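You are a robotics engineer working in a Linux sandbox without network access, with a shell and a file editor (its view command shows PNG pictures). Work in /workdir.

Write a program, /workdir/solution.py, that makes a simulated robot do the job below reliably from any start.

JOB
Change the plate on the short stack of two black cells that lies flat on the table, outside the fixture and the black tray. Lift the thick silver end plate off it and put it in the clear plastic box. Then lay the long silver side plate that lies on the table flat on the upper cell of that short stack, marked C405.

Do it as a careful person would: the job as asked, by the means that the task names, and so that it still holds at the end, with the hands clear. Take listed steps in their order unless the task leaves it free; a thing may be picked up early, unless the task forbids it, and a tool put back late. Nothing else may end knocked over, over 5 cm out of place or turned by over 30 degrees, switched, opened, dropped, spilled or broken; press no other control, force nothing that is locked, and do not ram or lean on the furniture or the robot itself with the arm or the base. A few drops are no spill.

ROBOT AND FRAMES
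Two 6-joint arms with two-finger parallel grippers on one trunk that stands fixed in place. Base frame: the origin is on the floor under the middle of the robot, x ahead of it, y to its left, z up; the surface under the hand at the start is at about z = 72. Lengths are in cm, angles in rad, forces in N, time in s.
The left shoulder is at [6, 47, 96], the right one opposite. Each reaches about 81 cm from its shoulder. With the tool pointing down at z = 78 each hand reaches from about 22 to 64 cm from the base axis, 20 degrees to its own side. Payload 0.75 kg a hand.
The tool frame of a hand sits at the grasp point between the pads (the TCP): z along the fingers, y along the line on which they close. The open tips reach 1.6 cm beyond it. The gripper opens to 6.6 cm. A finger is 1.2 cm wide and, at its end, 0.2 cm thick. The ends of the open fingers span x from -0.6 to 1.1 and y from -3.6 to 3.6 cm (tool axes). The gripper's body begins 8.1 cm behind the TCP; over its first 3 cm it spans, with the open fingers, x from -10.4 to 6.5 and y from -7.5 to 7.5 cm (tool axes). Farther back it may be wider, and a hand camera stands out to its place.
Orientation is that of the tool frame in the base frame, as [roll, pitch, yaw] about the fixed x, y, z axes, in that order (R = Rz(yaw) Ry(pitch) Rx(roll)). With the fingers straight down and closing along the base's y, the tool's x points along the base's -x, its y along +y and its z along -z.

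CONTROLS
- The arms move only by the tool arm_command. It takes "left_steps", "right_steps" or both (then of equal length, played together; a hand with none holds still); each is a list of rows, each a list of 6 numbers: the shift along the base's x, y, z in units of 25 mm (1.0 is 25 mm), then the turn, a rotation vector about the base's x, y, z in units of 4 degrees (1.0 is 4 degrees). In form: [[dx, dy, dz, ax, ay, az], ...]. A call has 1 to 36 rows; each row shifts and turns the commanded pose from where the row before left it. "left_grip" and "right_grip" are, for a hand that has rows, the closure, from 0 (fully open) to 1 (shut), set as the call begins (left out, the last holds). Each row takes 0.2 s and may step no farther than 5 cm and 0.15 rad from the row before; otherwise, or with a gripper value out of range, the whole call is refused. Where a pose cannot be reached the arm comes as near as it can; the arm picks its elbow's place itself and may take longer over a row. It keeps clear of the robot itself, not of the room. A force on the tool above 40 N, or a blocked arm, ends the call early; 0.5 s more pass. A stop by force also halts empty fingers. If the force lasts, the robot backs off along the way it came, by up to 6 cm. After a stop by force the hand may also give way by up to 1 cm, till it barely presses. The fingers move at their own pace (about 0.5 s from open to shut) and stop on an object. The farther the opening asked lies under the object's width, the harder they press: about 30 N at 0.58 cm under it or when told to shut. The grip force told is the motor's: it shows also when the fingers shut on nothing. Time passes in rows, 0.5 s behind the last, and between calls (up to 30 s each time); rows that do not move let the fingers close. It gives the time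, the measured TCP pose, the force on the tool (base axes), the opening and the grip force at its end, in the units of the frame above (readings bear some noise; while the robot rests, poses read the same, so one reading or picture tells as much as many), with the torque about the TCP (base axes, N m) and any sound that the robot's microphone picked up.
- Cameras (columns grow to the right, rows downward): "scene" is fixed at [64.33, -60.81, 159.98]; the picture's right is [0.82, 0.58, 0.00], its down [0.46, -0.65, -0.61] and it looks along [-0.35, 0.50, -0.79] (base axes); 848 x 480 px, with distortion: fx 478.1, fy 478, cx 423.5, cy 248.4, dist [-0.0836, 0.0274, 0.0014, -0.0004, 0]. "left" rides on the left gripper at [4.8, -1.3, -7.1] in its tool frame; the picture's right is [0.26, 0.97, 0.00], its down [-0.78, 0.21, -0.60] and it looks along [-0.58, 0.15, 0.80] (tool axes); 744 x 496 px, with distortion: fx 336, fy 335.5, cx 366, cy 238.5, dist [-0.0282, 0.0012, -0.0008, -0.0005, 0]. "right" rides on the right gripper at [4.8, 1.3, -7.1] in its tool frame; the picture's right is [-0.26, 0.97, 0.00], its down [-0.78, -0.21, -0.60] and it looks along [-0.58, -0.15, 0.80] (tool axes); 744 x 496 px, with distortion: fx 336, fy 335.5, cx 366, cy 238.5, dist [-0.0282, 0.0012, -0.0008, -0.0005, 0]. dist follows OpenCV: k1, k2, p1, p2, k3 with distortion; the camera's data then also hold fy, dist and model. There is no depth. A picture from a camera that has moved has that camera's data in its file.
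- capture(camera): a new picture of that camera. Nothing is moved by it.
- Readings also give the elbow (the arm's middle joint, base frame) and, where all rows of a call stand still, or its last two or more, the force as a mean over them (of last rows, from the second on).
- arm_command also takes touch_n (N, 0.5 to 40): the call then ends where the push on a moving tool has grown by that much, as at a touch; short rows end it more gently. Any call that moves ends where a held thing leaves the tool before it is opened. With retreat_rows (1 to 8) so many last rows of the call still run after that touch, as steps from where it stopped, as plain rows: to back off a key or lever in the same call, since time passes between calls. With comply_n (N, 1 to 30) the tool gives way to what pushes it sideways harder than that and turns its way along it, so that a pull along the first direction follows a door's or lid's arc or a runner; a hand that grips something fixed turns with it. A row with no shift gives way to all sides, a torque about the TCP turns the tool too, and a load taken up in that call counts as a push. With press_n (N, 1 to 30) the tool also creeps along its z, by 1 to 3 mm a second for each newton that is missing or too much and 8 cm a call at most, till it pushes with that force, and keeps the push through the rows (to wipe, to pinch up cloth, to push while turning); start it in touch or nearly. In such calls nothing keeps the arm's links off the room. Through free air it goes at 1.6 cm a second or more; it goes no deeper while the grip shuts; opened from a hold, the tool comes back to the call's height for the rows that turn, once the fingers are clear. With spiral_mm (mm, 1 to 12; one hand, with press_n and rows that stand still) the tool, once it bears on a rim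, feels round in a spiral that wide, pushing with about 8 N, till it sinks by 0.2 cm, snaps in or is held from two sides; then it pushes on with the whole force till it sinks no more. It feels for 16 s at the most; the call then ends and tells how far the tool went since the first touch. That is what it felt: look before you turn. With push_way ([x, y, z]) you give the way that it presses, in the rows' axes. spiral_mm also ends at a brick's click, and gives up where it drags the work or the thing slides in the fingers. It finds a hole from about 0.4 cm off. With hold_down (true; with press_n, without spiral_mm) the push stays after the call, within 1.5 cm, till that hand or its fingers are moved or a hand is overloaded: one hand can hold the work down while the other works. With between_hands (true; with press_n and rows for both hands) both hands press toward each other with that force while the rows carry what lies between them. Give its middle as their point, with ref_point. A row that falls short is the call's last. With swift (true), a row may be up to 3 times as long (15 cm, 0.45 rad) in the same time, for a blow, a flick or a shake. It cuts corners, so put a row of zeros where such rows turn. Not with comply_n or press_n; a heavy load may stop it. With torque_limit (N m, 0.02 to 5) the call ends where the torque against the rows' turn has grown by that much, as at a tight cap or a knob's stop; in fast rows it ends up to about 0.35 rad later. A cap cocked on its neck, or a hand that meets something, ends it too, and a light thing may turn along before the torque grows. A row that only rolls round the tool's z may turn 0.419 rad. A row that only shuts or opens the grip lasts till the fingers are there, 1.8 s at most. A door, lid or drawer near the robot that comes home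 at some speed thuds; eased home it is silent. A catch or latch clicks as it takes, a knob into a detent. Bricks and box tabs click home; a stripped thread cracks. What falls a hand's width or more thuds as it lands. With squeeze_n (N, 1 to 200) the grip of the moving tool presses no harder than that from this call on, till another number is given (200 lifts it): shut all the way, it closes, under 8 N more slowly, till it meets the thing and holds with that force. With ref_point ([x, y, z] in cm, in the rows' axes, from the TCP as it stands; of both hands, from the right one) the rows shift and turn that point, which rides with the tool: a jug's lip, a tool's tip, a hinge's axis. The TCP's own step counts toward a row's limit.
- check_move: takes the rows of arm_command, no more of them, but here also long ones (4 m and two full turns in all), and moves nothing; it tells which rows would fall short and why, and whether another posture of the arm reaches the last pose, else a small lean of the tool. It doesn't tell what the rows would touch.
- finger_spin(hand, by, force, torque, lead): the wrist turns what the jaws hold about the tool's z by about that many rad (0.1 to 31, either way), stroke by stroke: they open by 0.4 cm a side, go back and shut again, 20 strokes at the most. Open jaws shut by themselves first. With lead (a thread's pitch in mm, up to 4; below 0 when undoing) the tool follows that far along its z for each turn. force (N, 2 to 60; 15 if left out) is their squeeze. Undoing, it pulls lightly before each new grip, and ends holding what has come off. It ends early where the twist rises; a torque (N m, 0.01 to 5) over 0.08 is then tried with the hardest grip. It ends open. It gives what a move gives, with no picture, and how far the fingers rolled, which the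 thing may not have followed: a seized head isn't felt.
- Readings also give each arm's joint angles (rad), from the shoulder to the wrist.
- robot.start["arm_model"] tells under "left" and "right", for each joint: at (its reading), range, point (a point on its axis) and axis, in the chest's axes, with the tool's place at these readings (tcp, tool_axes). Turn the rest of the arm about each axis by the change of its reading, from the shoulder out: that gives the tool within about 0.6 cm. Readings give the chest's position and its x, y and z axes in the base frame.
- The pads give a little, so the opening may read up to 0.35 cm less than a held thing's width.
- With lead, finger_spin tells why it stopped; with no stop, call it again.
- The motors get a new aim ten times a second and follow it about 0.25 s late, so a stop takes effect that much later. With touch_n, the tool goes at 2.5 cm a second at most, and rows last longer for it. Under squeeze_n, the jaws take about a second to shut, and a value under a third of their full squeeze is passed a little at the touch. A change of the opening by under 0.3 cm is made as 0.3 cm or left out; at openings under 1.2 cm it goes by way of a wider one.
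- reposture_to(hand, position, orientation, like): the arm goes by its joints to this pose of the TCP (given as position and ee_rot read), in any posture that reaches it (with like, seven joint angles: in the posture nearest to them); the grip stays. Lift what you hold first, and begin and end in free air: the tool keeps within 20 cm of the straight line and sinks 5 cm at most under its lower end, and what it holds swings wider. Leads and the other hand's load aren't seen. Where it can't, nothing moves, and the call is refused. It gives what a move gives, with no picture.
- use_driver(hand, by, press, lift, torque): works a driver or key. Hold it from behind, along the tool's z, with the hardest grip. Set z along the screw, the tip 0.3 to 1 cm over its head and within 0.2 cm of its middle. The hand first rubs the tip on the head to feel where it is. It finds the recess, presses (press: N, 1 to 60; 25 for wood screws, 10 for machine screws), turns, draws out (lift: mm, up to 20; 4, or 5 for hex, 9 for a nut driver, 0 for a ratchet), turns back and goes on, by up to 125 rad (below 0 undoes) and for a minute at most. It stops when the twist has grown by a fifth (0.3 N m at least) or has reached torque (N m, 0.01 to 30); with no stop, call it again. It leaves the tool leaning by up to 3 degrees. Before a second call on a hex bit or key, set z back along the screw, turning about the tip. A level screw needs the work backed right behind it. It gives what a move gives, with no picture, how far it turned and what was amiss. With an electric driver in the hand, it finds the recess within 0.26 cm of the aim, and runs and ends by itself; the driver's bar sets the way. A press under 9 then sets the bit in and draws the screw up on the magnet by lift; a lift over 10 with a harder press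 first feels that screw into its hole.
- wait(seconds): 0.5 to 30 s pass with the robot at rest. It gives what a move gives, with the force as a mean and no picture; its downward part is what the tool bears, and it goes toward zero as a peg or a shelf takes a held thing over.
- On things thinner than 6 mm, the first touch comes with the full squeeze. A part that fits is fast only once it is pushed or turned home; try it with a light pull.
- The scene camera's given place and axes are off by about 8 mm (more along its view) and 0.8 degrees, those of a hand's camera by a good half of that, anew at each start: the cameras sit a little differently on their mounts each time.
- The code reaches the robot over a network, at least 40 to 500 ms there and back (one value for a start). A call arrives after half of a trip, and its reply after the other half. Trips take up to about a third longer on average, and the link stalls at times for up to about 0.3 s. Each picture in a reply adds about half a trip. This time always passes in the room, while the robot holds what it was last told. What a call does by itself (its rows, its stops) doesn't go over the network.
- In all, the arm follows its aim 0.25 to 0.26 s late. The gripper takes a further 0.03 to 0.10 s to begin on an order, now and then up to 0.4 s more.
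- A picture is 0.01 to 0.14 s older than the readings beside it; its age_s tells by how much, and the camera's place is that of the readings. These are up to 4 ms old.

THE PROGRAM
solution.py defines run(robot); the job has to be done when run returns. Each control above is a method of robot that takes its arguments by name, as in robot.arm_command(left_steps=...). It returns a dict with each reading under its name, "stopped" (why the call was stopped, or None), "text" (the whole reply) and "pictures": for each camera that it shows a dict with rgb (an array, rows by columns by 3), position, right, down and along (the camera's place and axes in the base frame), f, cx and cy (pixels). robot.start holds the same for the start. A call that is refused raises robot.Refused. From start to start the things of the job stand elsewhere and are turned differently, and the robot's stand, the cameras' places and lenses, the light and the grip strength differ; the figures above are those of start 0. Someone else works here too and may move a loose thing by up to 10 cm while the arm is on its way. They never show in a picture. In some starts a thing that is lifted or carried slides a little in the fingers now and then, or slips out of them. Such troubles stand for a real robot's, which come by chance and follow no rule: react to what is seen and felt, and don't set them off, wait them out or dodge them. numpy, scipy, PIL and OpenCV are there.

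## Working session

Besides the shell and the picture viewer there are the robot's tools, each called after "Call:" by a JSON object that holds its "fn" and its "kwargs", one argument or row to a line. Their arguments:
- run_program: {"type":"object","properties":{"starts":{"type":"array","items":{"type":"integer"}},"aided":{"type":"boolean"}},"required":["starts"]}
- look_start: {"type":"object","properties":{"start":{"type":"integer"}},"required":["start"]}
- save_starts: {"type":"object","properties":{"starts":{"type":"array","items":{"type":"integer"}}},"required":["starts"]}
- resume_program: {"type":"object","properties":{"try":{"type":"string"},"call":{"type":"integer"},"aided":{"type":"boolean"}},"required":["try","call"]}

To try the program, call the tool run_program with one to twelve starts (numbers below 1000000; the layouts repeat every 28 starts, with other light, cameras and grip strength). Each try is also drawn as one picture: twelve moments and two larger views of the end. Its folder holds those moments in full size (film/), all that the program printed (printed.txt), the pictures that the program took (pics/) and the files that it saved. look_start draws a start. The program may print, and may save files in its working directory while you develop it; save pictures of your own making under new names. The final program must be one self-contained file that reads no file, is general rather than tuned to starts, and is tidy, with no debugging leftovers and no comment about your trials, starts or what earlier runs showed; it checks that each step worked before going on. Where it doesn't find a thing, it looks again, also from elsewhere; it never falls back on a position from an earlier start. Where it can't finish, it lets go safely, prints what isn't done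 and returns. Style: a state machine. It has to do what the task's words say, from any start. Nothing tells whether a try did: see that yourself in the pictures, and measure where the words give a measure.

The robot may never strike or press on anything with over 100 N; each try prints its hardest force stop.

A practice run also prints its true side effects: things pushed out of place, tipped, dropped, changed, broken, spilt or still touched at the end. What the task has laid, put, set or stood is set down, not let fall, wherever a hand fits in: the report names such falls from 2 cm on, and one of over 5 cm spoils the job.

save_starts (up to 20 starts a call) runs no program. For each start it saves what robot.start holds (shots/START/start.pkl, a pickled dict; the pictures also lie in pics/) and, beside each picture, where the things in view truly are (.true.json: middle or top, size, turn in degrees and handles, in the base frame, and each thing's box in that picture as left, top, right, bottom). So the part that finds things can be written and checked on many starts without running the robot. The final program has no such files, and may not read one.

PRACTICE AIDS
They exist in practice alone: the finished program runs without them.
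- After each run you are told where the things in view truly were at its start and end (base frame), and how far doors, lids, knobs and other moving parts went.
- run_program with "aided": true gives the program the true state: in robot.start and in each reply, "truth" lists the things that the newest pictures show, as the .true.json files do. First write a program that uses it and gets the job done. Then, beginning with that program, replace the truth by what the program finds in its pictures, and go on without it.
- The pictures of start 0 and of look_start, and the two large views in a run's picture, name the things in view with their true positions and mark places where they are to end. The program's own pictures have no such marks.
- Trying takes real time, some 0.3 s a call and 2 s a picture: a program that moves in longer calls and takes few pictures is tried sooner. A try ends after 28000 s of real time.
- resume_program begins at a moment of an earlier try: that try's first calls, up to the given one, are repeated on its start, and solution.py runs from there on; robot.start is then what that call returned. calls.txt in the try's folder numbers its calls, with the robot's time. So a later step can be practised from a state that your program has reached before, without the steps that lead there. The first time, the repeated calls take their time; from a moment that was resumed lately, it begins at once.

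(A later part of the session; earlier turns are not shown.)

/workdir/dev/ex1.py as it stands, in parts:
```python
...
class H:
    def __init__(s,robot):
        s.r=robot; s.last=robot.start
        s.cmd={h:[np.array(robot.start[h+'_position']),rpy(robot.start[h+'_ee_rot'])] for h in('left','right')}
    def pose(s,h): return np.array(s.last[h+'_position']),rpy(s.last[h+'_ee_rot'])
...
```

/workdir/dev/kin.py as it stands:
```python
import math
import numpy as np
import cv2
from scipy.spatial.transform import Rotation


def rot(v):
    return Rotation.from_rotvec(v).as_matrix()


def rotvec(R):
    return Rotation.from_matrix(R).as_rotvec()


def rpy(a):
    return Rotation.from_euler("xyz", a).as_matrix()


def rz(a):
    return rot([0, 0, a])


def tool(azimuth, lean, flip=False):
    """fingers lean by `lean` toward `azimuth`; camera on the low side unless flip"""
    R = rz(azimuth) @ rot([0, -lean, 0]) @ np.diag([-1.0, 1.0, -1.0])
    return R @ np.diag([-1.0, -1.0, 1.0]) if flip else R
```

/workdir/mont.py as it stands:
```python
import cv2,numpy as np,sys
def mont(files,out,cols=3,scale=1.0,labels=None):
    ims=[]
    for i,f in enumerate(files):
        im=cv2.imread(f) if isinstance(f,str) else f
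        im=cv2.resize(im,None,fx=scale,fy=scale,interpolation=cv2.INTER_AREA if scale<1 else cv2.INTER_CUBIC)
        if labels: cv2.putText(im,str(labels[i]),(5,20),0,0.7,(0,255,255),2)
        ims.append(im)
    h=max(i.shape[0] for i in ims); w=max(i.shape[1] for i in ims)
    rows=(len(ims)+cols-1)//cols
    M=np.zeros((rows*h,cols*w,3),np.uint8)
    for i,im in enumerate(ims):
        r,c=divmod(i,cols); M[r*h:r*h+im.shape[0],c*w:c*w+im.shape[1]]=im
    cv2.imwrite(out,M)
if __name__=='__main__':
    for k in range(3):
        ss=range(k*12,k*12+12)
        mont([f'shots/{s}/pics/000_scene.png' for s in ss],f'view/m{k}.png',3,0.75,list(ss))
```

View /workdir/view/a.png

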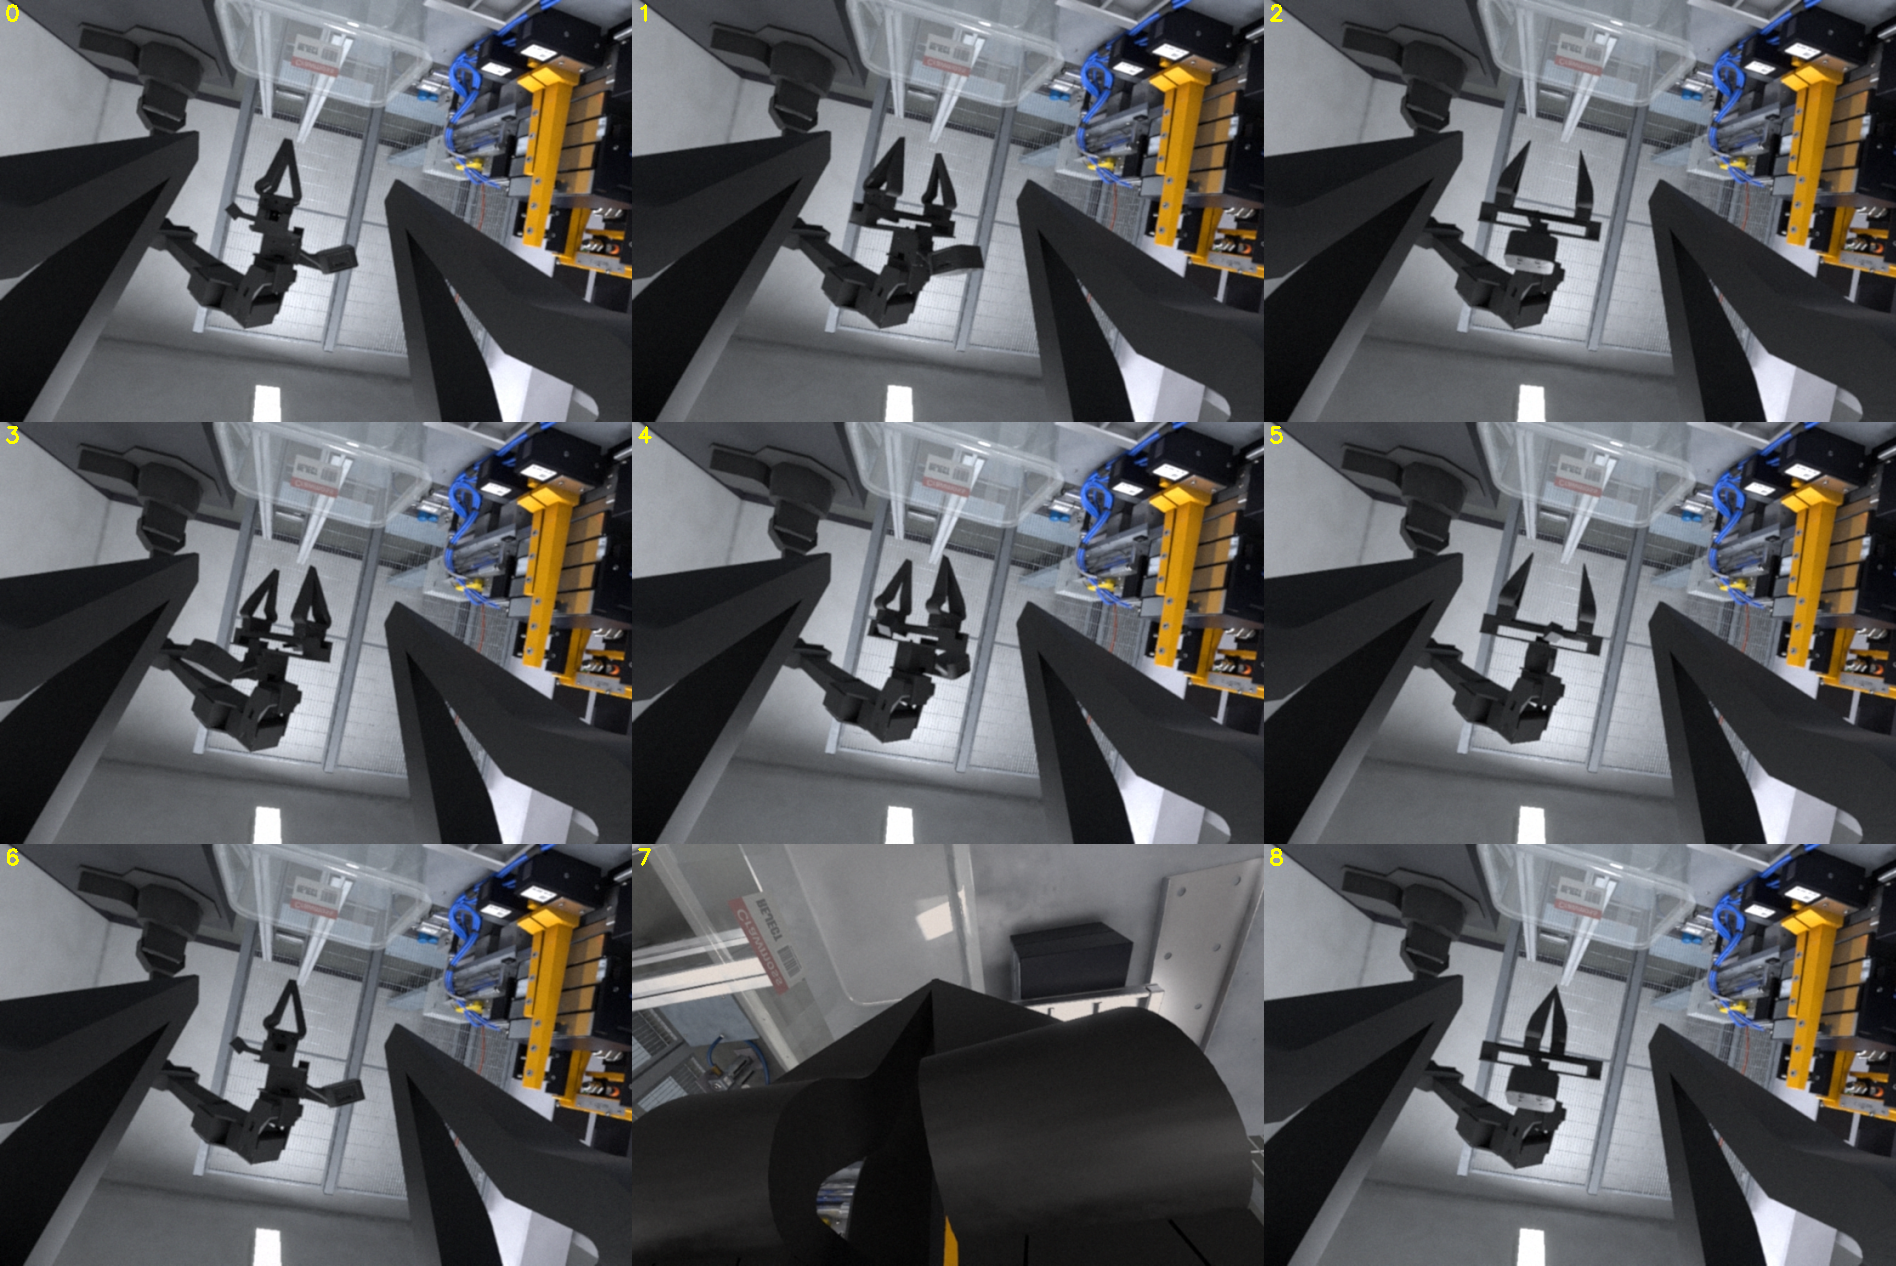

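```bash
cd /workdir; cat > dev/tools.py <<'E'
import sys; sys.path.insert(0,'/workdir'); sys.path.insert(0,'/workdir/dev')
import pickle, numpy as np, cv2
from kin import *
from mont import mont
def proj(c,P):
    P=np.asarray(P,float); sh=P.shape[:-1]
    R=np.array([c['right'],c['down'],c['along']]); Q=(P.reshape(-1,3)-c['position'])@R.T
    x=Q[:,0]/Q[:,2]; y=Q[:,1]/Q[:,2]; k1,k2,p1,p2,k3=c['dist']; r2=x*x+y*y
    g=1+k1*r2+k2*r2**2+k3*r2**3
    xd=x*g+2*p1*x*y+p2*(r2+2*x*x); yd=y*g+p1*(r2+2*y*y)+2*p2*x*y
    return np.stack([c['f']*xd+c['cx'],c['fy']*yd+c['cy']],-1).reshape(sh+(2,))
def rect(c,o,u,v,ur,vr,s,grid=1,gamma=1.0):
    U,V=np.meshgrid(np.arange(ur[0],ur[1],1/s),np.arange(vr[0],vr[1],1/s))
    P=np.asarray(o)+U[...,None]*u+V[...,None]*v
    m=proj(c,P).astype(np.float32)
    im=cv2.remap(c['rgb'][...,::-1],m[...,0],m[...,1],cv2.INTER_CUBIC)
    im=(255*(im/255.)**gamma).astype(np.uint8)
    if grid:
        ov=im.copy()
        for a in range(int(np.ceil(ur[0])),int(ur[1])+1):
            if a%grid==0:
                x=int(round((a-ur[0])*s)); cv2.line(ov,(x,0),(x,im.shape[0]),(0,0,255) if a==0 else (0,255,0),1); cv2.putText(im,str(a),(x+2,12),0,0.4,(0,0,255));cv2.putText(ov,str(a),(x+2,12),0,0.4,(0,0,255))
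        for a in range(int(np.ceil(vr[0])),int(vr[1])+1):
            if a%grid==0:
                y=int(round((a-vr[0])*s)); cv2.line(ov,(0,y),(im.shape[1],y),(0,0,255) if a==0 else (0,255,0),1); cv2.putText(im,str(a),(2,y-2),0,0.4,(0,0,255));cv2.putText(ov,str(a),(2,y-2),0,0.4,(0,0,255))
        im=cv2.addWeighted(im,0.7,ov,0.3,0)
    return im
E
python3 - <<'E'
import sys; sys.path.insert(0,'dev')
from tools import *
L=pickle.load(open('runs/003_start4/log.pkl','rb'))
ims=[]
for k,ax in [(6,0),(8,1),(5,1)]:
    r,c=L[k]; c=c['pictures']['left']; p=np.array(r['right_position']); R=rpy(r['right_ee_rot'])
    ims.append(rect(c,p,R[:,ax],R[:,2],(-14,12),(-26,6),24,2,0.6))
mont(ims,'view/a.png',3)
E
```

```text
(no output)
```

View /workdir/view/a.png

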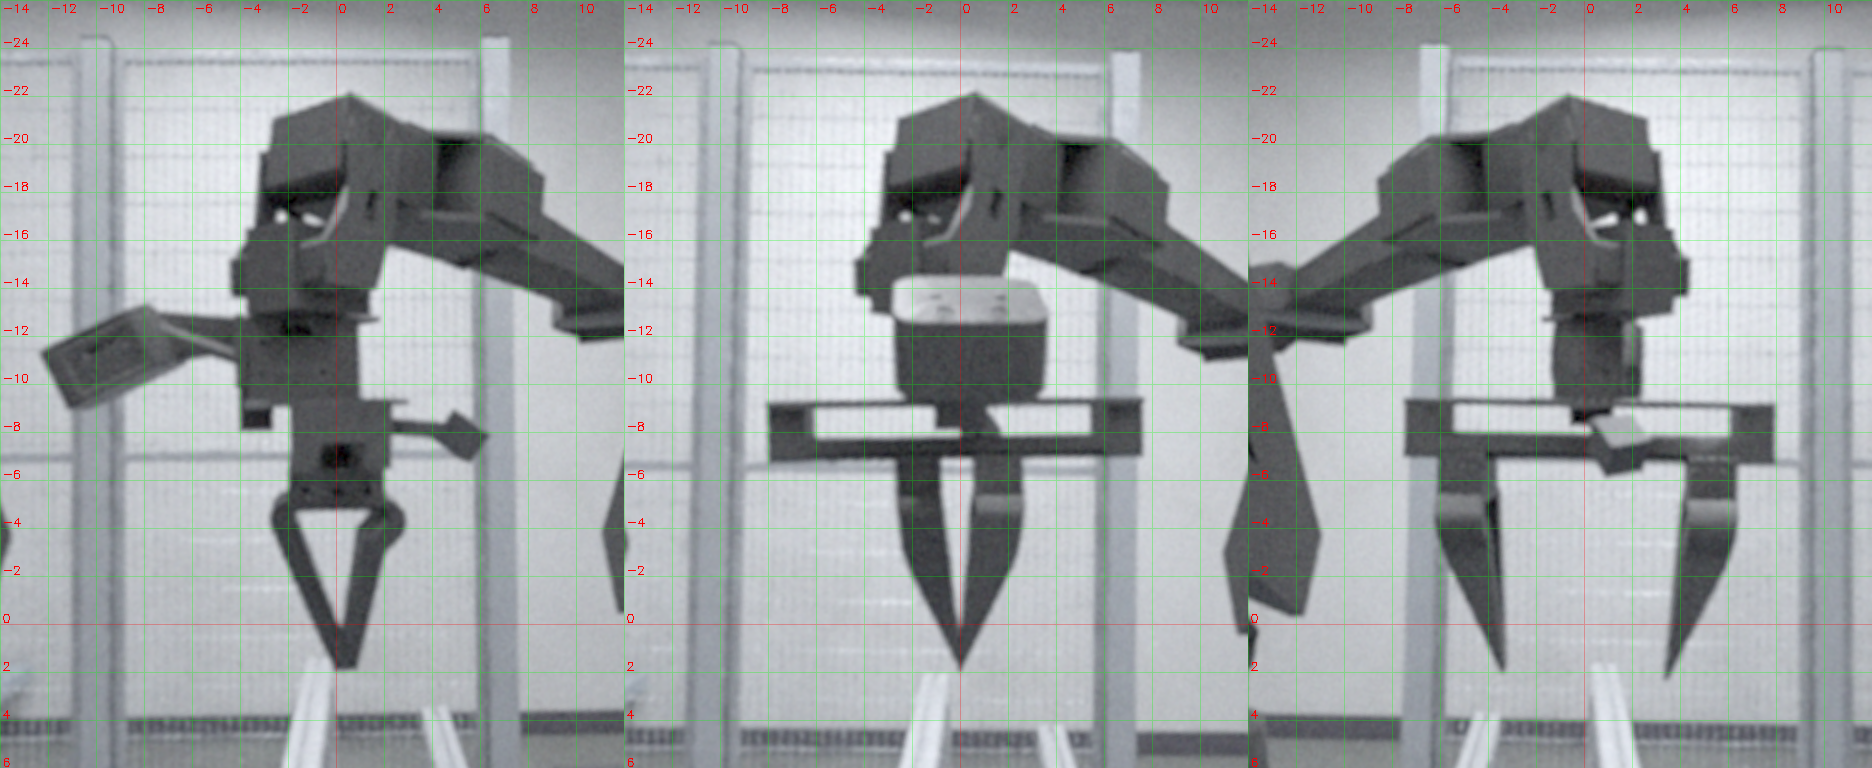

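```bash
cd /workdir; cat > dev/hx.py <<'E'
import pickle
LOG=[]
np.set_printoptions(suppress=True,precision=2,linewidth=200)
class H:
    def __init__(s,robot):
        s.r=robot; s.last=robot.start; s.truth={}
        s.upd(robot.start)
        s.cmd={h:[np.array(robot.start[h+'_position']),rpy(robot.start[h+'_ee_rot'])] for h in('left','right')}
    def upd(s,r):
        for t in r.get('truth') or []:
            n=t['name']
            if n=='battery cell' and t['centre'][2]<76: n='low cell'
            s.truth[n]=t
    def pose(s,h): return np.array(s.last[h+'_position']),rpy(s.last[h+'_ee_rot'])
    def rep(s,h,tag=''):
        pp,RR=s.pose(h); p,R=s.cmd[h]
        print(tag,h,'t',s.last['t'],'p',pp,'err',(pp-p).round(2),np.degrees(rotvec(RR@R.T)).round(1),'F',s.last[h+'_ft_force'],'T',s.last[h+'_ft_torque'],'w',s.last[h+'_grip_width'],s.last[h+'_grip_force'],s.last['stopped'] or '')
    def go(s,h,p,R,grip=None,step=3.0,still=2,tag='',turn=0.12,**kw):
        p0,R0=s.cmd[h]; p=np.array(p,float)
        d=p-p0; w=rotvec(R@R0.T)
        n=max(1,int(math.ceil(max(np.linalg.norm(d)/step,np.linalg.norm(w)/turn))))
        rows=[list(d/n/2.5)+list(np.degrees(w)/n/4)]*n+[[0]*6]*still
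        while rows:
            a={h+'_steps':rows[:36]}; rows=rows[36:]
            if grip is not None: a[h+'_grip']=grip
            s.last=s.r.arm_command(**a,**kw)
            if s.last['stopped']: break
        s.cmd[h]=[p,R]
        s.rep(h,tag)
        extra=[l for l in s.last['text'].split('\n') if not l.startswith(('left','right','chest','t:'))]
        if extra: print('   ',extra)
        if s.last['stopped'] or 'press_n' in kw: s.cmd[h]=list(s.pose(h))
        return s.last
    def rel(s,h,d,w=(0,0,0),**kw):
        return s.go(h,s.cmd[h][0]+np.array(d),rot(np.array(w,float))@s.cmd[h][1],**kw)
    def settle(s,h,p,R,n=2,**kw):
        s.go(h,p,R,**kw)
        for _ in range(n):
            pp,RR=s.pose(h)
            if np.linalg.norm(pp-p)<0.15: break
            s.rel(h,p-pp,rotvec(R@RR.T),tag='  fix')
    def look(s,cam,*names):
        c=s.r.capture(camera=cam); s.upd(c); LOG.append((s.last,c))
        for n in names:
            t=s.truth[n]; print('   TRUE',len(LOG)-1,n,t['centre'],'yaw',t['yaw'],'tilt',t['tilt'],t['foot_top_z'])
        return c
    def save(s): pickle.dump(LOG,open('log.pkl','wb'))
E
cat > dev/ex2.py <<'E'
def run(robot):
    h=H(robot); L='left'
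    for lean in (0,45):
        h.look('scene','side plate')
        t=h.truth['side plate']; c=np.array(t['centre']); a=math.radians(t['yaw'])
        if math.sin(a)>0: a-=math.pi
        R=tool(a,math.radians(lean))
        n=np.array([-math.sin(a),math.cos(a),0])
        tip=c+5.3*n; tip[2]=72.2
        p=tip-R@np.array([0.8,0,1.6])
        h.settle(L,p+[0,0,10],R,grip=0.4)
        h.look('left')
        h.settle(L,p+[0,0,2],R)
        h.look('left')
        h.rel(L,[0,0,-1.0],step=0.5)
        h.rel(L,[0,0,0],press_n=3,push_way=[0,0,-1],still=8,tag='press')
        h.look('left','side plate')
        h.rel(L,[0,0,0],grip=1.0,still=4,tag='shut')
        h.look('left','side plate')
        h.rel(L,[0,0,3],step=0.5,tag='lift'); h.look('scene','side plate')
        h.rel(L,[0,0,9],step=1,tag='lift'); h.look('scene','side plate'); h.look('left')
        s=robot.wait(seconds=10); h.look('scene','side plate')
        h.rel(L,[8,0,0],step=2); h.rel(L,[-8,0,0],step=2); h.look('scene','side plate')
        h.rel(L,[0,0,-9],step=1)
        h.rel(L,[0,0,0],press_n=3,push_way=[0,0,-1],still=12,tag='press'); h.look('scene','side plate')
        h.rel(L,[0,0,0],grip=0.5,still=4,tag='open')
        h.rel(L,[0,0,12],step=1)
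    h.save()
E
cat dev/kin.py dev/hx.py dev/ex2.py > solution.py
```

```text
(no output)
```

Call:
{"fn": "run_program", "kwargs": {
  "starts": [0],
  "aided": true
}}

```text
start 0: the program ran to its end; ended at 99 s after 55 calls; force stops 0; side effects: none; picture: runs/004_start0/film.png
truly, at the start (base frame, cm): end plate middle [54.7, -8.0, 82.0], turned -90.0 degrees; reject box middle [38.0, -30.0, 80.1], turned 0.0 degrees; side plate middle [34.0, 21.1, 72.8], turned 88.0 degrees; battery cell middle [53.0, -7.8, 78.7], turned 0.0 degrees; battery cell middle [53.0, -7.8, 74.2], turned 0.0 degrees
truly, at the end (base frame, cm): end plate middle [54.7, -8.0, 82.0], turned -90.0 degrees; reject box middle [38.0, -30.0, 80.1], turned 0.0 degrees; side plate middle [31.3, 28.5, 72.8], turned 90.0 degrees; battery cell middle [53.0, -7.8, 78.7], turned 0.0 degrees; red stop button middle [50.1, 41.8, 79.1], slid to 0.0 (shut 0.0, open 0.8); rear clamp switch middle [50.1, 47.3, 77.7], turned to 0.0 degrees (shut 0.0, open 90.0); front clamp switch middle [50.1, 52.7, 77.7], turned to 0.0 degrees (shut 0.0, open 90.0); side clamp switch middle [50.1, 58.2, 77.7], turned to 0.0 degrees (shut 0.0, open 90.0); blue reset button middle [50.1, 63.6, 77.1], slid to -0.0 (shut 0.0, open 0.4); battery cell middle [53.0, -7.8, 74.2], turned 0.0 degrees; console power switch middle [50.1, 69.1, 77.7], turned to 90.0 degrees (shut 0.0, open 90.0); torn suction cup middle [66.0, 58.0, 73.5], turned -90.0 degrees
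truly, parts that move: red stop button slides from 0 (shut) to 8 (open) mm: 0 at the start, 0 to 0 on the way, 0 at the end; rear clamp switch turns from 0 (shut) to 90 (open) degrees: 0 at the start, 0 to 0 on the way, 0 at the end; front clamp switch turns from 0 (shut) to 90 (open) degrees: 0 at the start, 0 to 0 on the way, 0 at the end; side clamp switch turns from 0 (shut) to 90 (open) degrees: 0 at the start, 0 to 0 on the way, 0 at the end; blue reset button slides from 0 (shut) to 4 (open) mm: -0 at the start, -0 to -0 on the way, -0 at the end; console power switch turns from 0 (shut) to 90 (open) degrees: 90 at the start, 90 to 90 on the way, 90 at the end
0 [72.0, 73.6]
 left t 53.6 p [36.59 28.8  84.01] err [ 0.37 -0.18  0.11] [-0.1 -0.3  0.5] F [4.1, -2.4, 6.5] T [0.32, -0.16, 0.07] w 4.02 0.0 
  fix left t 55.0 p [36.17 28.92 83.84] err [ 0.33 -0.24  0.06] [-0.3 -0.4  0.6] F [4.3, -1.6, 3.9] T [0.17, -0.12, 0.23] w 4.02 0.0 
 left t 57.0 p [35.95 29.03 75.84] err [-0.27  0.05 -0.06] [-0.2  0.6  0.5] F [-10.1, 1.8, 8.9] T [-0.24, 0.12, -0.2] w 4.02 0.1 
  fix left t 58.3 p [36.28 29.02 75.84] err [-0.2   0.09 -0.11] [-0.5  0.6  0.6] F [-10.1, 2.1, 8.7] T [-0.09, 0.06, 0.0] w 4.02 0.0 
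 left t 60.1 p [36.27 28.98 74.94] err [-0.21  0.05 -0.01] [-0.5  0.7  0.3] F [-10.1, 1.7, 8.5] T [-0.23, 0.13, -0.14] w 4.02 0.0 
press left t 62.6 p [36.35 28.98 74.18] err [-0.13  0.05 -0.77] [-0.6  0.6  0.5] F [-11.5, 1.4, 13.6] T [0.26, 0.08, 0.1] w 4.06 1.9 
   TRUE 14 side plate [30.9, 28.6, 72.8] yaw 88.0 tilt 0 [72.0, 73.6]
shut left t 64.9 p [36.41 28.91 74.18] err [ 0.06 -0.07  0.  ] [-0.1 -0.1 -0.1] F [-8.0, 2.1, 11.9] T [0.17, 0.2, 0.02] w 0.16 29.1 
   TRUE 15 side plate [31.4, 28.5, 72.8] yaw 89.0 tilt 0 [72.0, 73.6]
lift left t 67.5 p [36.37 29.08 75.9 ] err [ 0.02  0.1  -1.28] [ 0.5  0.7 -0.2] F [11.3, -0.8, -16.3] T [0.31, -0.28, 0.2] w 0.16 30.1 
   TRUE 16 side plate [31.4, 28.5, 74.4] yaw 90.0 tilt 2 [73.4, 75.4]
lift left t 70.7 p [36.11 29.05 84.74] err [-0.24  0.07 -1.44] [ 0.8  1.1 -0.2] F [2.5, -0.6, -12.9] T [0.17, -0.33, 0.25] w 0.16 29.8 
   TRUE 17 side plate [31.3, 28.2, 83.5] yaw 90.0 tilt 2 [82.4, 84.5]
   TRUE 19 side plate [31.4, 28.2, 83.7] yaw 90.0 tilt 2 [82.6, 84.8]
 left t 84.3 p [44.25 28.97 85.79] err [-0.1  -0.01 -0.39] [ 0.7 -0.4 -0.5] F [-16.3, 0.8, 0.3] T [0.12, -0.34, 0.27] w 0.16 29.4 
 left t 86.2 p [36.58 29.03 85.09] err [ 0.23  0.05 -1.09] [ 0.7  1.1 -0.4] F [13.8, -1.1, -10.1] T [-0.03, 0.06, -0.21] w 0.16 29.6 
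   TRUE 20 side plate [31.7, 28.2, 83.8] yaw 90.0 tilt 2 [82.7, 84.9]
 left t 89.4 p [36.28 29.06 76.96] err [-0.07  0.08 -0.22] [ 0.4 -0.3 -0.3] F [-10.3, 2.4, 5.9] T [-0.19, 0.04, -0.2] w 0.16 30.4 
press left t 92.8 p [36.22 29.05 75.38] err [-0.13  0.07 -1.8 ] [ 0.4 -0.1 -0.3] F [-10.3, 1.5, 6.7] T [-0.24, 0.05, -0.17] w 0.16 29.8 
   TRUE 21 side plate [31.3, 28.5, 73.7] yaw 90.0 tilt 2 [72.7, 74.8]
open left t 95.8 p [36.2  29.08 75.29] err [-0.02  0.03 -0.09] [ 0.1  0.2 -0. ] F [-3.2, -0.6, -0.3] T [-0.05, -0.03, 0.04] w 3.24 0.2 
 left t 99.3 p [36.21 29.1  86.31] err [-0.01  0.05 -1.07] [0.3 1.7 0.1] F [-2.0, -0.3, -11.1] T [0.16, -0.24, 0.24] w 3.24 0.0
```

```bash
cd /workdir; head -32 runs/004_start0/printed.txt | cut -c1-190
```

```text
   TRUE 0 side plate [34.0, 21.1, 72.8] yaw 88.0 tilt 0 [72.0, 73.6]
 left t 4.2 p [39.15 20.19 84.69] err [-0.12  0.07  0.89] [-0.4  1.3  0. ] F [2.5, -3.5, 6.1] T [0.15, 0.31, 0.05] w 4.02 0.2 
  fix left t 5.5 p [39.48 20.32 83.76] err [0.09 0.28 0.85] [-0.5  1.3 -0.2] F [4.6, -2.2, 6.5] T [0.16, 0.32, 0.06] w 4.02 0.0 
  fix left t 6.8 p [39.23 20.09 83.72] err [0.05 0.25 0.77] [-0.6  1.4  0.1] F [1.3, -0.2, 3.4] T [-0.22, -0.23, -0.05] w 4.02 0.0 
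 left t 8.8 p [39.25 20.33 76.73] err [-0.02  0.21  0.93] [-0.5  1.3  0.1] F [2.7, -2.6, 4.6] T [0.26, 0.25, -0.04] w 4.02 0.1 
  fix left t 10.1 p [39.32 20.1  75.81] err [0.03 0.2  0.94] [-0.6  1.4  0.1] F [5.0, -2.5, 5.4] T [0.15, 0.27, 0.04] w 4.02 0.2 
 left t 12.0 p [39.2  20.05 74.91] err [-0.09  0.15  1.04] [-0.6  1.4  0.1] F [1.2, 0.5, 4.4] T [0.08, 0.23, 0.03] w 4.02 0.1 
press left t 14.5 p [39.15 20.1  73.67] err [-0.14  0.2  -0.2 ] [-0.5  1.4  0.1] F [-2.8, 3.1, 13.6] T [0.27, 0.58, 0.02] w 4.06 1.0 
   TRUE 3 side plate [30.9, 28.6, 72.8] yaw 88.0 tilt 0 [72.0, 73.6]
shut left t 16.7 p [38.9  20.03 73.64] err [-0.25 -0.07 -0.03] [ 0.2  0.5 -0.1] F [-12.6, 9.0, 15.2] T [-0.13, -0.16, 0.06] w 0.0 21.1 
   TRUE 4 side plate [30.9, 28.6, 72.8] yaw 88.0 tilt 0 [72.0, 73.6]
lift left t 19.4 p [38.44 20.53 74.49] err [-0.71  0.43 -2.18] [ 1.7  1.8 -0.2] F [3.2, -3.6, -9.8] T [-0.23, -0.19, 0.06] w 0.0 21.2 
   TRUE 5 side plate [30.9, 28.6, 72.8] yaw 88.0 tilt 0 [72.0, 73.6]
lift left t 22.6 p [38.61 20.52 83.25] err [-0.54  0.42 -2.42] [ 2.   2.1 -0.1] F [-1.7, 1.7, -9.4] T [-0.18, -0.24, -0.02] w 0.0 20.8 
   TRUE 6 side plate [30.9, 28.6, 72.8] yaw 88.0 tilt 0 [72.0, 73.6]
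   TRUE 8 side plate [30.9, 28.6, 72.8] yaw 88.0 tilt 0 [72.0, 73.6]
 left t 36.2 p [46.75 20.21 84.99] err [-0.4   0.11 -0.68] [ 0.7  0.4 -0.1] F [-17.8, 10.3, -0.1] T [-0.12, -0.32, 0.01] w 0.0 21.2 
 left t 38.1 p [39.09 20.29 83.58] err [-0.06  0.19 -2.09] [ 1.6  1.7 -0.1] F [15.4, -11.5, -4.5] T [0.17, 0.31, -0.01] w 0.0 20.8 
   TRUE 9 side plate [30.9, 28.6, 72.8] yaw 88.0 tilt 0 [72.0, 73.6]
 left t 41.3 p [39.16 19.96 76.41] err [ 0.01 -0.14 -0.26] [ 0.2  0.1 -0.1] F [2.3, -2.6, 5.7] T [0.13, 0.29, 0.09] w 0.0 21.0 
press left t 44.7 p [39.04 20.03 74.22] err [-0.11 -0.07 -2.45] [ 0.4  0.2 -0.2] F [-2.4, 1.8, 6.7] T [0.17, 0.32, 0.07] w 0.0 21.5 
   TRUE 10 side plate [30.9, 28.6, 72.8] yaw 88.0 tilt 0 [72.0, 73.6]
open left t 47.3 p [38.99 20.06 74.2 ] err [-0.05  0.03 -0.02] [0.1 0.2 0.2] F [-4.0, 2.8, -0.3] T [-0.08, -0.21, -0.05] w 3.31 0.1 
 left t 50.8 p [38.66 20.47 84.21] err [-0.38  0.44 -2.01] [1.6 1.8 0.2] F [-2.0, 1.6, -10.2] T [-0.2, -0.24, 0.0] w 3.31 0.1 
   TRUE 11 side plate [30.9, 28.6, 72.8] yaw 88.0 tilt 0 [72.0, 73.6]
 left t 53.6 p [36.59 28.8  84.01] err [ 0.37 -0.18  0.11] [-0.1 -0.3  0.5] F [4.1, -2.4, 6.5] T [0.32, -0.16, 0.07] w 4.02 0.0 
  fix left t 55.0 p [36.17 28.92 83.84] err [ 0.33 -0.24  0.06] [-0.3 -0.4  0.6] F [4.3, -1.6, 3.9] T [0.17, -0.12, 0.23] w 4.02 0.0 
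 left t 57.0 p [35.95 29.03 75.84] err [-0.27  0.05 -0.06] [-0.2  0.6  0.5] F [-10.1, 1.8, 8.9] T [-0.24, 0.12, -0.2] w 4.02 0.1 
  fix left t 58.3 p [36.28 29.02 75.84] err [-0.2   0.09 -0.11] [-0.5  0.6  0.6] F [-10.1, 2.1, 8.7] T [-0.09, 0.06, 0.0] w 4.02 0.0 
 left t 60.1 p [36.27 28.98 74.94] err [-0.21  0.05 -0.01] [-0.5  0.7  0.3] F [-10.1, 1.7, 8.5] T [-0.23, 0.13, -0.14] w 4.02 0.0 
press left t 62.6 p [36.35 28.98 74.18] err [-0.13  0.05 -0.77] [-0.6  0.6  0.5] F [-11.5, 1.4, 13.6] T [0.26, 0.08, 0.1] w 4.06 1.9 
   TRUE 14 side plate [30.9, 28.6, 72.8] yaw 88.0 tilt 0 [72.0, 73.6]
```

View /workdir/runs/004_start0/film.png

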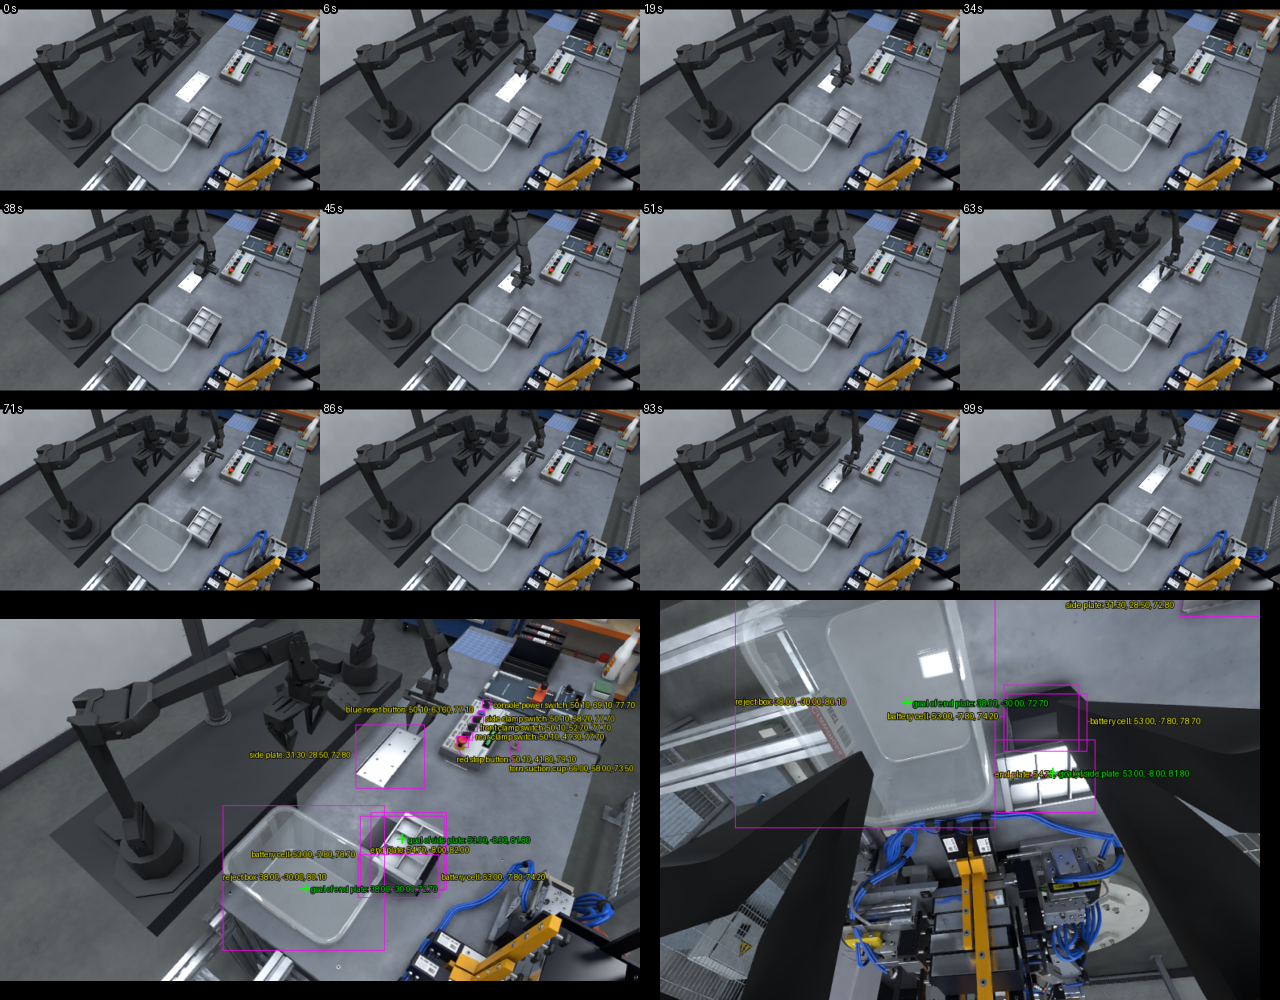

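```bash
cd /workdir; cat > dev/ex3.py <<'E'
def run(robot):
    h=H(robot); L='right'
    h.settle(L,[44,-4,96],tool(0,0)); h.look('right','end plate')
    h.settle(L,[44,-6,90],tool(0.3,0.1)); h.look('right','end plate')
    for name,off,az,lean in (('central',(0,0),90,20),('cross',(-2.8,2.55),0,35),('cross',(-1.5,-2.55),0,30),('wall',(-5.65,0),90,5)):
        print(name)
        h.look('scene','end plate')
        t=h.truth['end plate']; c=np.array(t['centre']); a=math.radians(t['yaw']+90)
        R=tool(a+math.radians(az),math.radians(lean))
        tip=c+rz(a)@np.array([off[0],off[1],0]); tip[2]=81.6
        p=tip-R@np.array([0.6,0,1.6])
        h.settle(L,p+[0,0,8],R,grip=0.55)
        h.look('right','end plate')
        h.settle(L,p+[0,0,2],R)
        h.look('right')
        h.rel(L,[0,0,-1.0],step=0.5)
        h.rel(L,[0,0,0],press_n=3,push_way=[0,0,-1],still=8,tag='press')
        h.look('right','end plate')
        h.rel(L,[0,0,0],grip=1.0,still=4,tag='shut')
        h.look('right','end plate')
        h.rel(L,[0,0,4],step=0.5,tag='lift'); h.look('scene','end plate')
        h.rel(L,[0,0,4],step=1,tag='lift'); h.look('scene','end plate'); h.look('right')
        s=robot.wait(seconds=8); h.look('scene','end plate')
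        h.rel(L,[0,0,-6],step=1)
        h.rel(L,[0,0,0],press_n=3,push_way=[0,0,-1],still=16,tag='press'); h.look('scene','end plate')
        h.rel(L,[0,0,0],grip=0.6,still=4,tag='open')
        h.rel(L,[0,0,10],step=1)
    h.save()
E
cat dev/kin.py dev/hx.py dev/ex3.py > solution.py
```

```text
(no output)
```

Call:
{"fn": "run_program", "kwargs": {
  "starts": [11],
  "aided": true
}}

```text
start 11: the program ran to its end; ended at 178 s after 109 calls; force stops 0; side effects: none; picture: runs/005_start11/film.png
truly, at the start (base frame, cm): end plate middle [49.8, -3.0, 82.0], turned -90.0 degrees; reject box middle [35.4, -29.0, 80.1], turned -10.0 degrees; side plate middle [34.6, 20.1, 72.8], turned -49.0 degrees; battery cell middle [48.0, -2.8, 78.7], turned 0.0 degrees; battery cell middle [48.0, -2.8, 74.2], turned 0.0 degrees
truly, at the end (base frame, cm): end plate middle [48.6, -0.9, 82.0], turned -66.0 degrees; reject box middle [35.4, -29.0, 80.1], turned -10.0 degrees; side plate middle [34.6, 20.1, 72.8], turned -49.0 degrees; battery cell middle [48.0, -2.8, 78.7], turned 0.0 degrees; battery cell middle [48.0, -2.8, 74.2], turned 0.0 degrees; tall yellow clamp middle [76.1, -21.1, 91.9], slid to 0.0 (shut 0.0, open 2.0); short yellow clamp middle [75.9, -24.2, 85.5], slid to 0.0 (shut 0.0, open 2.0); near black pusher middle [85.3, -11.6, 92.9], slid to 0.0 (shut 0.0, open 2.0)
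truly, parts that move: tall yellow clamp slides from 0 (shut) to 20 (open) mm: 0 at the start, 0 to 0 on the way, 0 at the end; short yellow clamp slides from 0 (shut) to 20 (open) mm: 0 at the start, 0 to 0 on the way, 0 at the end; near black pusher slides from 0 (shut) to 20 (open) mm: 0 at the start, 0 to 0 on the way, 0 at the end
3.43 -2.82 91.05] err [ 0.15 -0.11 -0.2 ] [ 0.   1.2 -0.1] F [-19.9, -22.8, -3.8] T [0.27, -0.28, -0.08] w 2.99 0.1 
  fix right t 139.9 p [43.25 -2.69 90.43] err [ 0.11 -0.09 -1.01] [-0.7  2.   0.2] F [-11.9, -13.2, -4.0] T [0.25, -0.17, 0.0] w 2.99 0.1 
  fix right t 141.1 p [43.28 -2.69 90.44] err [ 0.11 -0.07 -1.82] [-1.3  2.6  0.1] F [21.2, 23.6, 2.9] T [-0.22, 0.31, 0.0] w 2.99 0.0 
   TRUE 33 end plate [48.8, -1.4, 82.0] yaw -72.0 tilt 0 [81.0, 83.0]
 right t 143.0 p [43.33 -2.68 85.58] err [0.05 0.03 0.33] [ 0.1  1.  -0.1] F [1.7, 1.6, 4.9] T [-0.36, 0.19, -0.01] w 2.99 0.0 
  fix right t 144.3 p [43.32 -2.9  84.58] err [ 0.08 -0.16 -0.33] [-0.2  1.6 -0.1] F [9.4, 8.3, 4.0] T [-0.21, 0.37, -0.03] w 2.99 0.1 
  fix right t 145.5 p [43.21 -2.8  84.58] err [ 0.01 -0.25 -1.  ] [-0.7  2.   0.1] F [-4.0, -4.5, -2.1] T [0.29, -0.09, -0.02] w 2.99 0.0 
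 right t 147.3 p [43.37 -2.62 84.5 ] err [ 0.17 -0.07 -0.08] [-0.1  1.4  0. ] F [6.4, 6.6, 4.1] T [-0.25, 0.3, 0.03] w 2.99 0.0 
press right t 149.8 p [43.53 -2.47 83.11] err [ 0.33  0.08 -1.47] [ 0.4  0.9 -0.2] F [6.5, 5.5, 13.2] T [-0.2, -0.08, -0.07] w 2.9 0.0 
   TRUE 35 end plate [48.8, -1.4, 82.0] yaw -72.0 tilt 0 [81.0, 83.0]
shut right t 151.9 p [43.52 -2.31 83.15] err [-0.01  0.16  0.04] [ 0.4 -0.2 -0.1] F [10.7, 11.8, 13.6] T [-0.51, 0.31, -0.11] w 0.76 20.7 
   TRUE 36 end plate [49.0, -1.2, 82.0] yaw -72.0 tilt 0 [81.0, 83.0]
lift right t 154.8 p [42.93 -2.93 84.18] err [-0.6  -0.46 -2.93] [-1.8  1.9  0.4] F [-4.6, -4.4, -7.2] T [0.19, 0.11, -0.05] w 0.67 21.0 
   TRUE 37 end plate [48.2, -1.2, 82.4] yaw -65.0 tilt 5 [81.0, 83.9]
lift right t 156.9 p [42.89 -2.95 87.03] err [-0.64 -0.48 -4.08] [-2.7  2.8  0.6] F [6.7, 7.5, -10.5] T [0.13, 0.28, 0.02] w 0.79 20.8 
   TRUE 38 end plate [48.0, -1.3, 84.5] yaw -64.0 tilt 13 [82.2, 86.8]
   TRUE 40 end plate [48.1, -1.2, 84.8] yaw -64.0 tilt 12 [82.5, 87.1]
 right t 168.7 p [43.17 -2.69 83.92] err [-0.36 -0.22 -1.19] [-0.8  0.9  0.1] F [2.2, 2.5, 2.3] T [-0.36, 0.49, 0.03] w 0.65 20.7 
press right t 172.8 p [43.26 -2.58 83.32] err [-0.27 -0.11 -1.79] [-0.6  0.7  0.2] F [7.7, 8.1, 10.1] T [-0.51, 0.43, 0.01] w 0.59 21.3 
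   TRUE 41 end plate [48.6, -0.9, 82.0] yaw -66.0 tilt 0 [81.0, 83.0]
open right t 174.9 p [43.3  -2.55 83.22] err [ 0.04  0.03 -0.1 ] [ 0.2 -0.2 -0. ] F [4.5, 5.1, 3.7] T [-0.21, 0.33, 0.01] w 2.59 0.0 
 right t 178.0 p [43.29 -2.59 90.91] err [ 0.03 -0.01 -2.41] [-1.4  1.2  0.1] F [-4.0, -5.9, -8.3] T [0.37, -0.17, 0.02] w 2.59 0.1
```

```bash
cd /workdir; grep -v '  fix' runs/005_start11/printed.txt | grep -E 'TRUE|press|shut|lift|^c|^w' | sed -e 's/ F \[.*T \[[^]]*\]//' | head -48 | cut -c1-130; python3 - <<'E'
import sys; sys.path.insert(0,'dev')
from tools import *
L=pickle.load(open('runs/005_start11/log.pkl','rb'))
mont([list(L[k][1]['pictures'].values())[0]['rgb'][...,::-1].copy() for k in (0,1,3,4,5,6)],'view/a.png',3,0.85,[0,1,3,4,5,6])
E
```

```text
   TRUE 0 end plate [49.8, -3.0, 82.0] yaw -90.0 tilt 0 [81.0, 83.0]
   TRUE 1 end plate [49.8, -3.0, 82.0] yaw -90.0 tilt 0 [81.0, 83.0]
central
   TRUE 2 end plate [49.8, -3.0, 82.0] yaw -90.0 tilt 0 [81.0, 83.0]
   TRUE 3 end plate [49.8, -3.0, 82.0] yaw -90.0 tilt 0 [81.0, 83.0]
press right t 23.7 p [50.02 -2.8  83.41] err [-0.36 -0.67 -1.59] [-0.1  0.6  0. ] w 3.02 0.6 
   TRUE 5 end plate [49.8, -3.0, 82.0] yaw -90.0 tilt 0 [81.0, 83.0]
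shut right t 25.8 p [49.95 -2.73 83.35] err [-0.07  0.07 -0.06] [ 0.2  0.3 -0.4] w 0.68 20.9 
   TRUE 6 end plate [49.8, -3.0, 82.0] yaw -89.0 tilt 0 [81.0, 83.0]
lift right t 28.9 p [49.36 -3.35 84.06] err [-0.66 -0.55 -3.35] [-2.2  2.3  0.4] w 0.58 20.9 
   TRUE 7 end plate [49.2, -3.6, 82.7] yaw -84.0 tilt 2 [81.4, 83.9]
lift right t 31.1 p [49.4  -3.34 86.76] err [-0.62 -0.54 -4.65] [-3.   3.2  0.4] w 0.58 20.9 
   TRUE 8 end plate [49.2, -3.6, 85.4] yaw -84.0 tilt 1 [84.1, 86.6]
   TRUE 10 end plate [49.3, -3.5, 85.9] yaw -84.0 tilt 2 [84.6, 87.2]
press right t 46.9 p [49.79 -3.04 83.48] err [-0.23 -0.24 -1.93] [-0.7  0.6 -0. ] w 0.61 21.4 
   TRUE 11 end plate [49.6, -3.3, 82.1] yaw -84.0 tilt 1 [81.0, 83.2]
cross
   TRUE 12 end plate [49.7, -3.3, 82.0] yaw -84.0 tilt 0 [81.0, 83.0]
   TRUE 13 end plate [49.7, -3.3, 82.0] yaw -84.0 tilt 0 [81.0, 83.0]
press right t 64.7 p [46.34 -0.96 83.23] err [ 0.08  0.43 -0.76] [-0.7 -0.9  0. ] w 2.99 0.2 
   TRUE 15 end plate [49.7, -3.2, 82.0] yaw -84.0 tilt 0 [81.0, 83.0]
shut right t 66.8 p [46.5  -1.07 83.2 ] err [ 0.16 -0.11 -0.03] [ 0.3 -0.1 -0.5] w 0.4 21.1 
   TRUE 16 end plate [49.9, -2.3, 82.0] yaw -79.0 tilt 0 [81.0, 83.0]
lift right t 69.8 p [45.9  -1.81 83.29] err [-0.44 -0.85 -3.94] [-2.7  2.3 -0.3] w 0.43 21.2 
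   TRUE 17 end plate [49.4, -3.0, 82.1] yaw -77.0 tilt 1 [80.9, 83.3]
lift right t 71.9 p [45.78 -1.81 86.05] err [-0.56 -0.85 -5.18] [-3.7  3.1 -0.4] w 0.38 20.9 
   TRUE 18 end plate [49.1, -3.2, 84.3] yaw -78.0 tilt 14 [81.2, 87.3]
   TRUE 20 end plate [49.2, -3.0, 84.8] yaw -78.0 tilt 13 [81.9, 87.7]
press right t 87.7 p [46.3  -1.14 83.27] err [-0.04 -0.18 -1.96] [-0.   0.3 -0.3] w 0.4 21.2 
   TRUE 21 end plate [49.7, -2.3, 82.0] yaw -78.0 tilt 0 [81.0, 83.0]
cross
   TRUE 22 end plate [49.7, -2.2, 82.0] yaw -79.0 tilt 0 [81.0, 83.0]
   TRUE 23 end plate [49.7, -2.2, 82.0] yaw -79.0 tilt 0 [81.0, 83.0]
press right t 106.1 p [48.58 -4.79 83.22] err [ 0.23  0.01 -1.35] [ 0.1 -0.2  0.1] w 2.97 0.1 
   TRUE 25 end plate [49.7, -2.2, 82.0] yaw -79.0 tilt 0 [81.0, 83.0]
shut right t 108.2 p [48.65 -4.85 83.19] err [ 0.07 -0.06 -0.03] [ 0.4 -0.1 -0.7] w 0.41 21.1 
   TRUE 26 end plate [49.3, -1.2, 82.0] yaw -75.0 tilt 0 [81.0, 83.0]
lift right t 111.1 p [47.95 -5.46 83.59] err [-0.63 -0.67 -3.63] [-2.3  2.2 -0.5] w 0.4 21.0 
   TRUE 27 end plate [48.5, -1.9, 82.2] yaw -73.0 tilt 3 [80.6, 83.8]
lift right t 113.2 p [47.82 -5.61 86.38] err [-0.76 -0.82 -4.84] [-4.   3.2  0.1] w 0.38 21.1 
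   TRUE 28 end plate [48.4, -2.1, 84.9] yaw -72.0 tilt 6 [82.7, 87.0]
   TRUE 30 end plate [48.5, -1.9, 85.4] yaw -72.0 tilt 6 [83.4, 87.5]
press right t 128.9 p [48.26 -4.99 83.43] err [-0.32 -0.2  -1.79] [-0.6  0.6 -0.1] w 0.38 21.4 
   TRUE 31 end plate [48.8, -1.4, 82.1] yaw -72.0 tilt 2 [80.8, 83.4]
wall
   TRUE 32 end plate [48.8, -1.4, 82.0] yaw -72.0 tilt 0 [81.0, 83.0]
   TRUE 33 end plate [48.8, -1.4, 82.0] yaw -72.0 tilt 0 [81.0, 83.0]
press right t 149.8 p [43.53 -2.47 83.11] err [ 0.33  0.08 -1.47] [ 0.4  0.9 -0.2] w 2.9 0.0 
```

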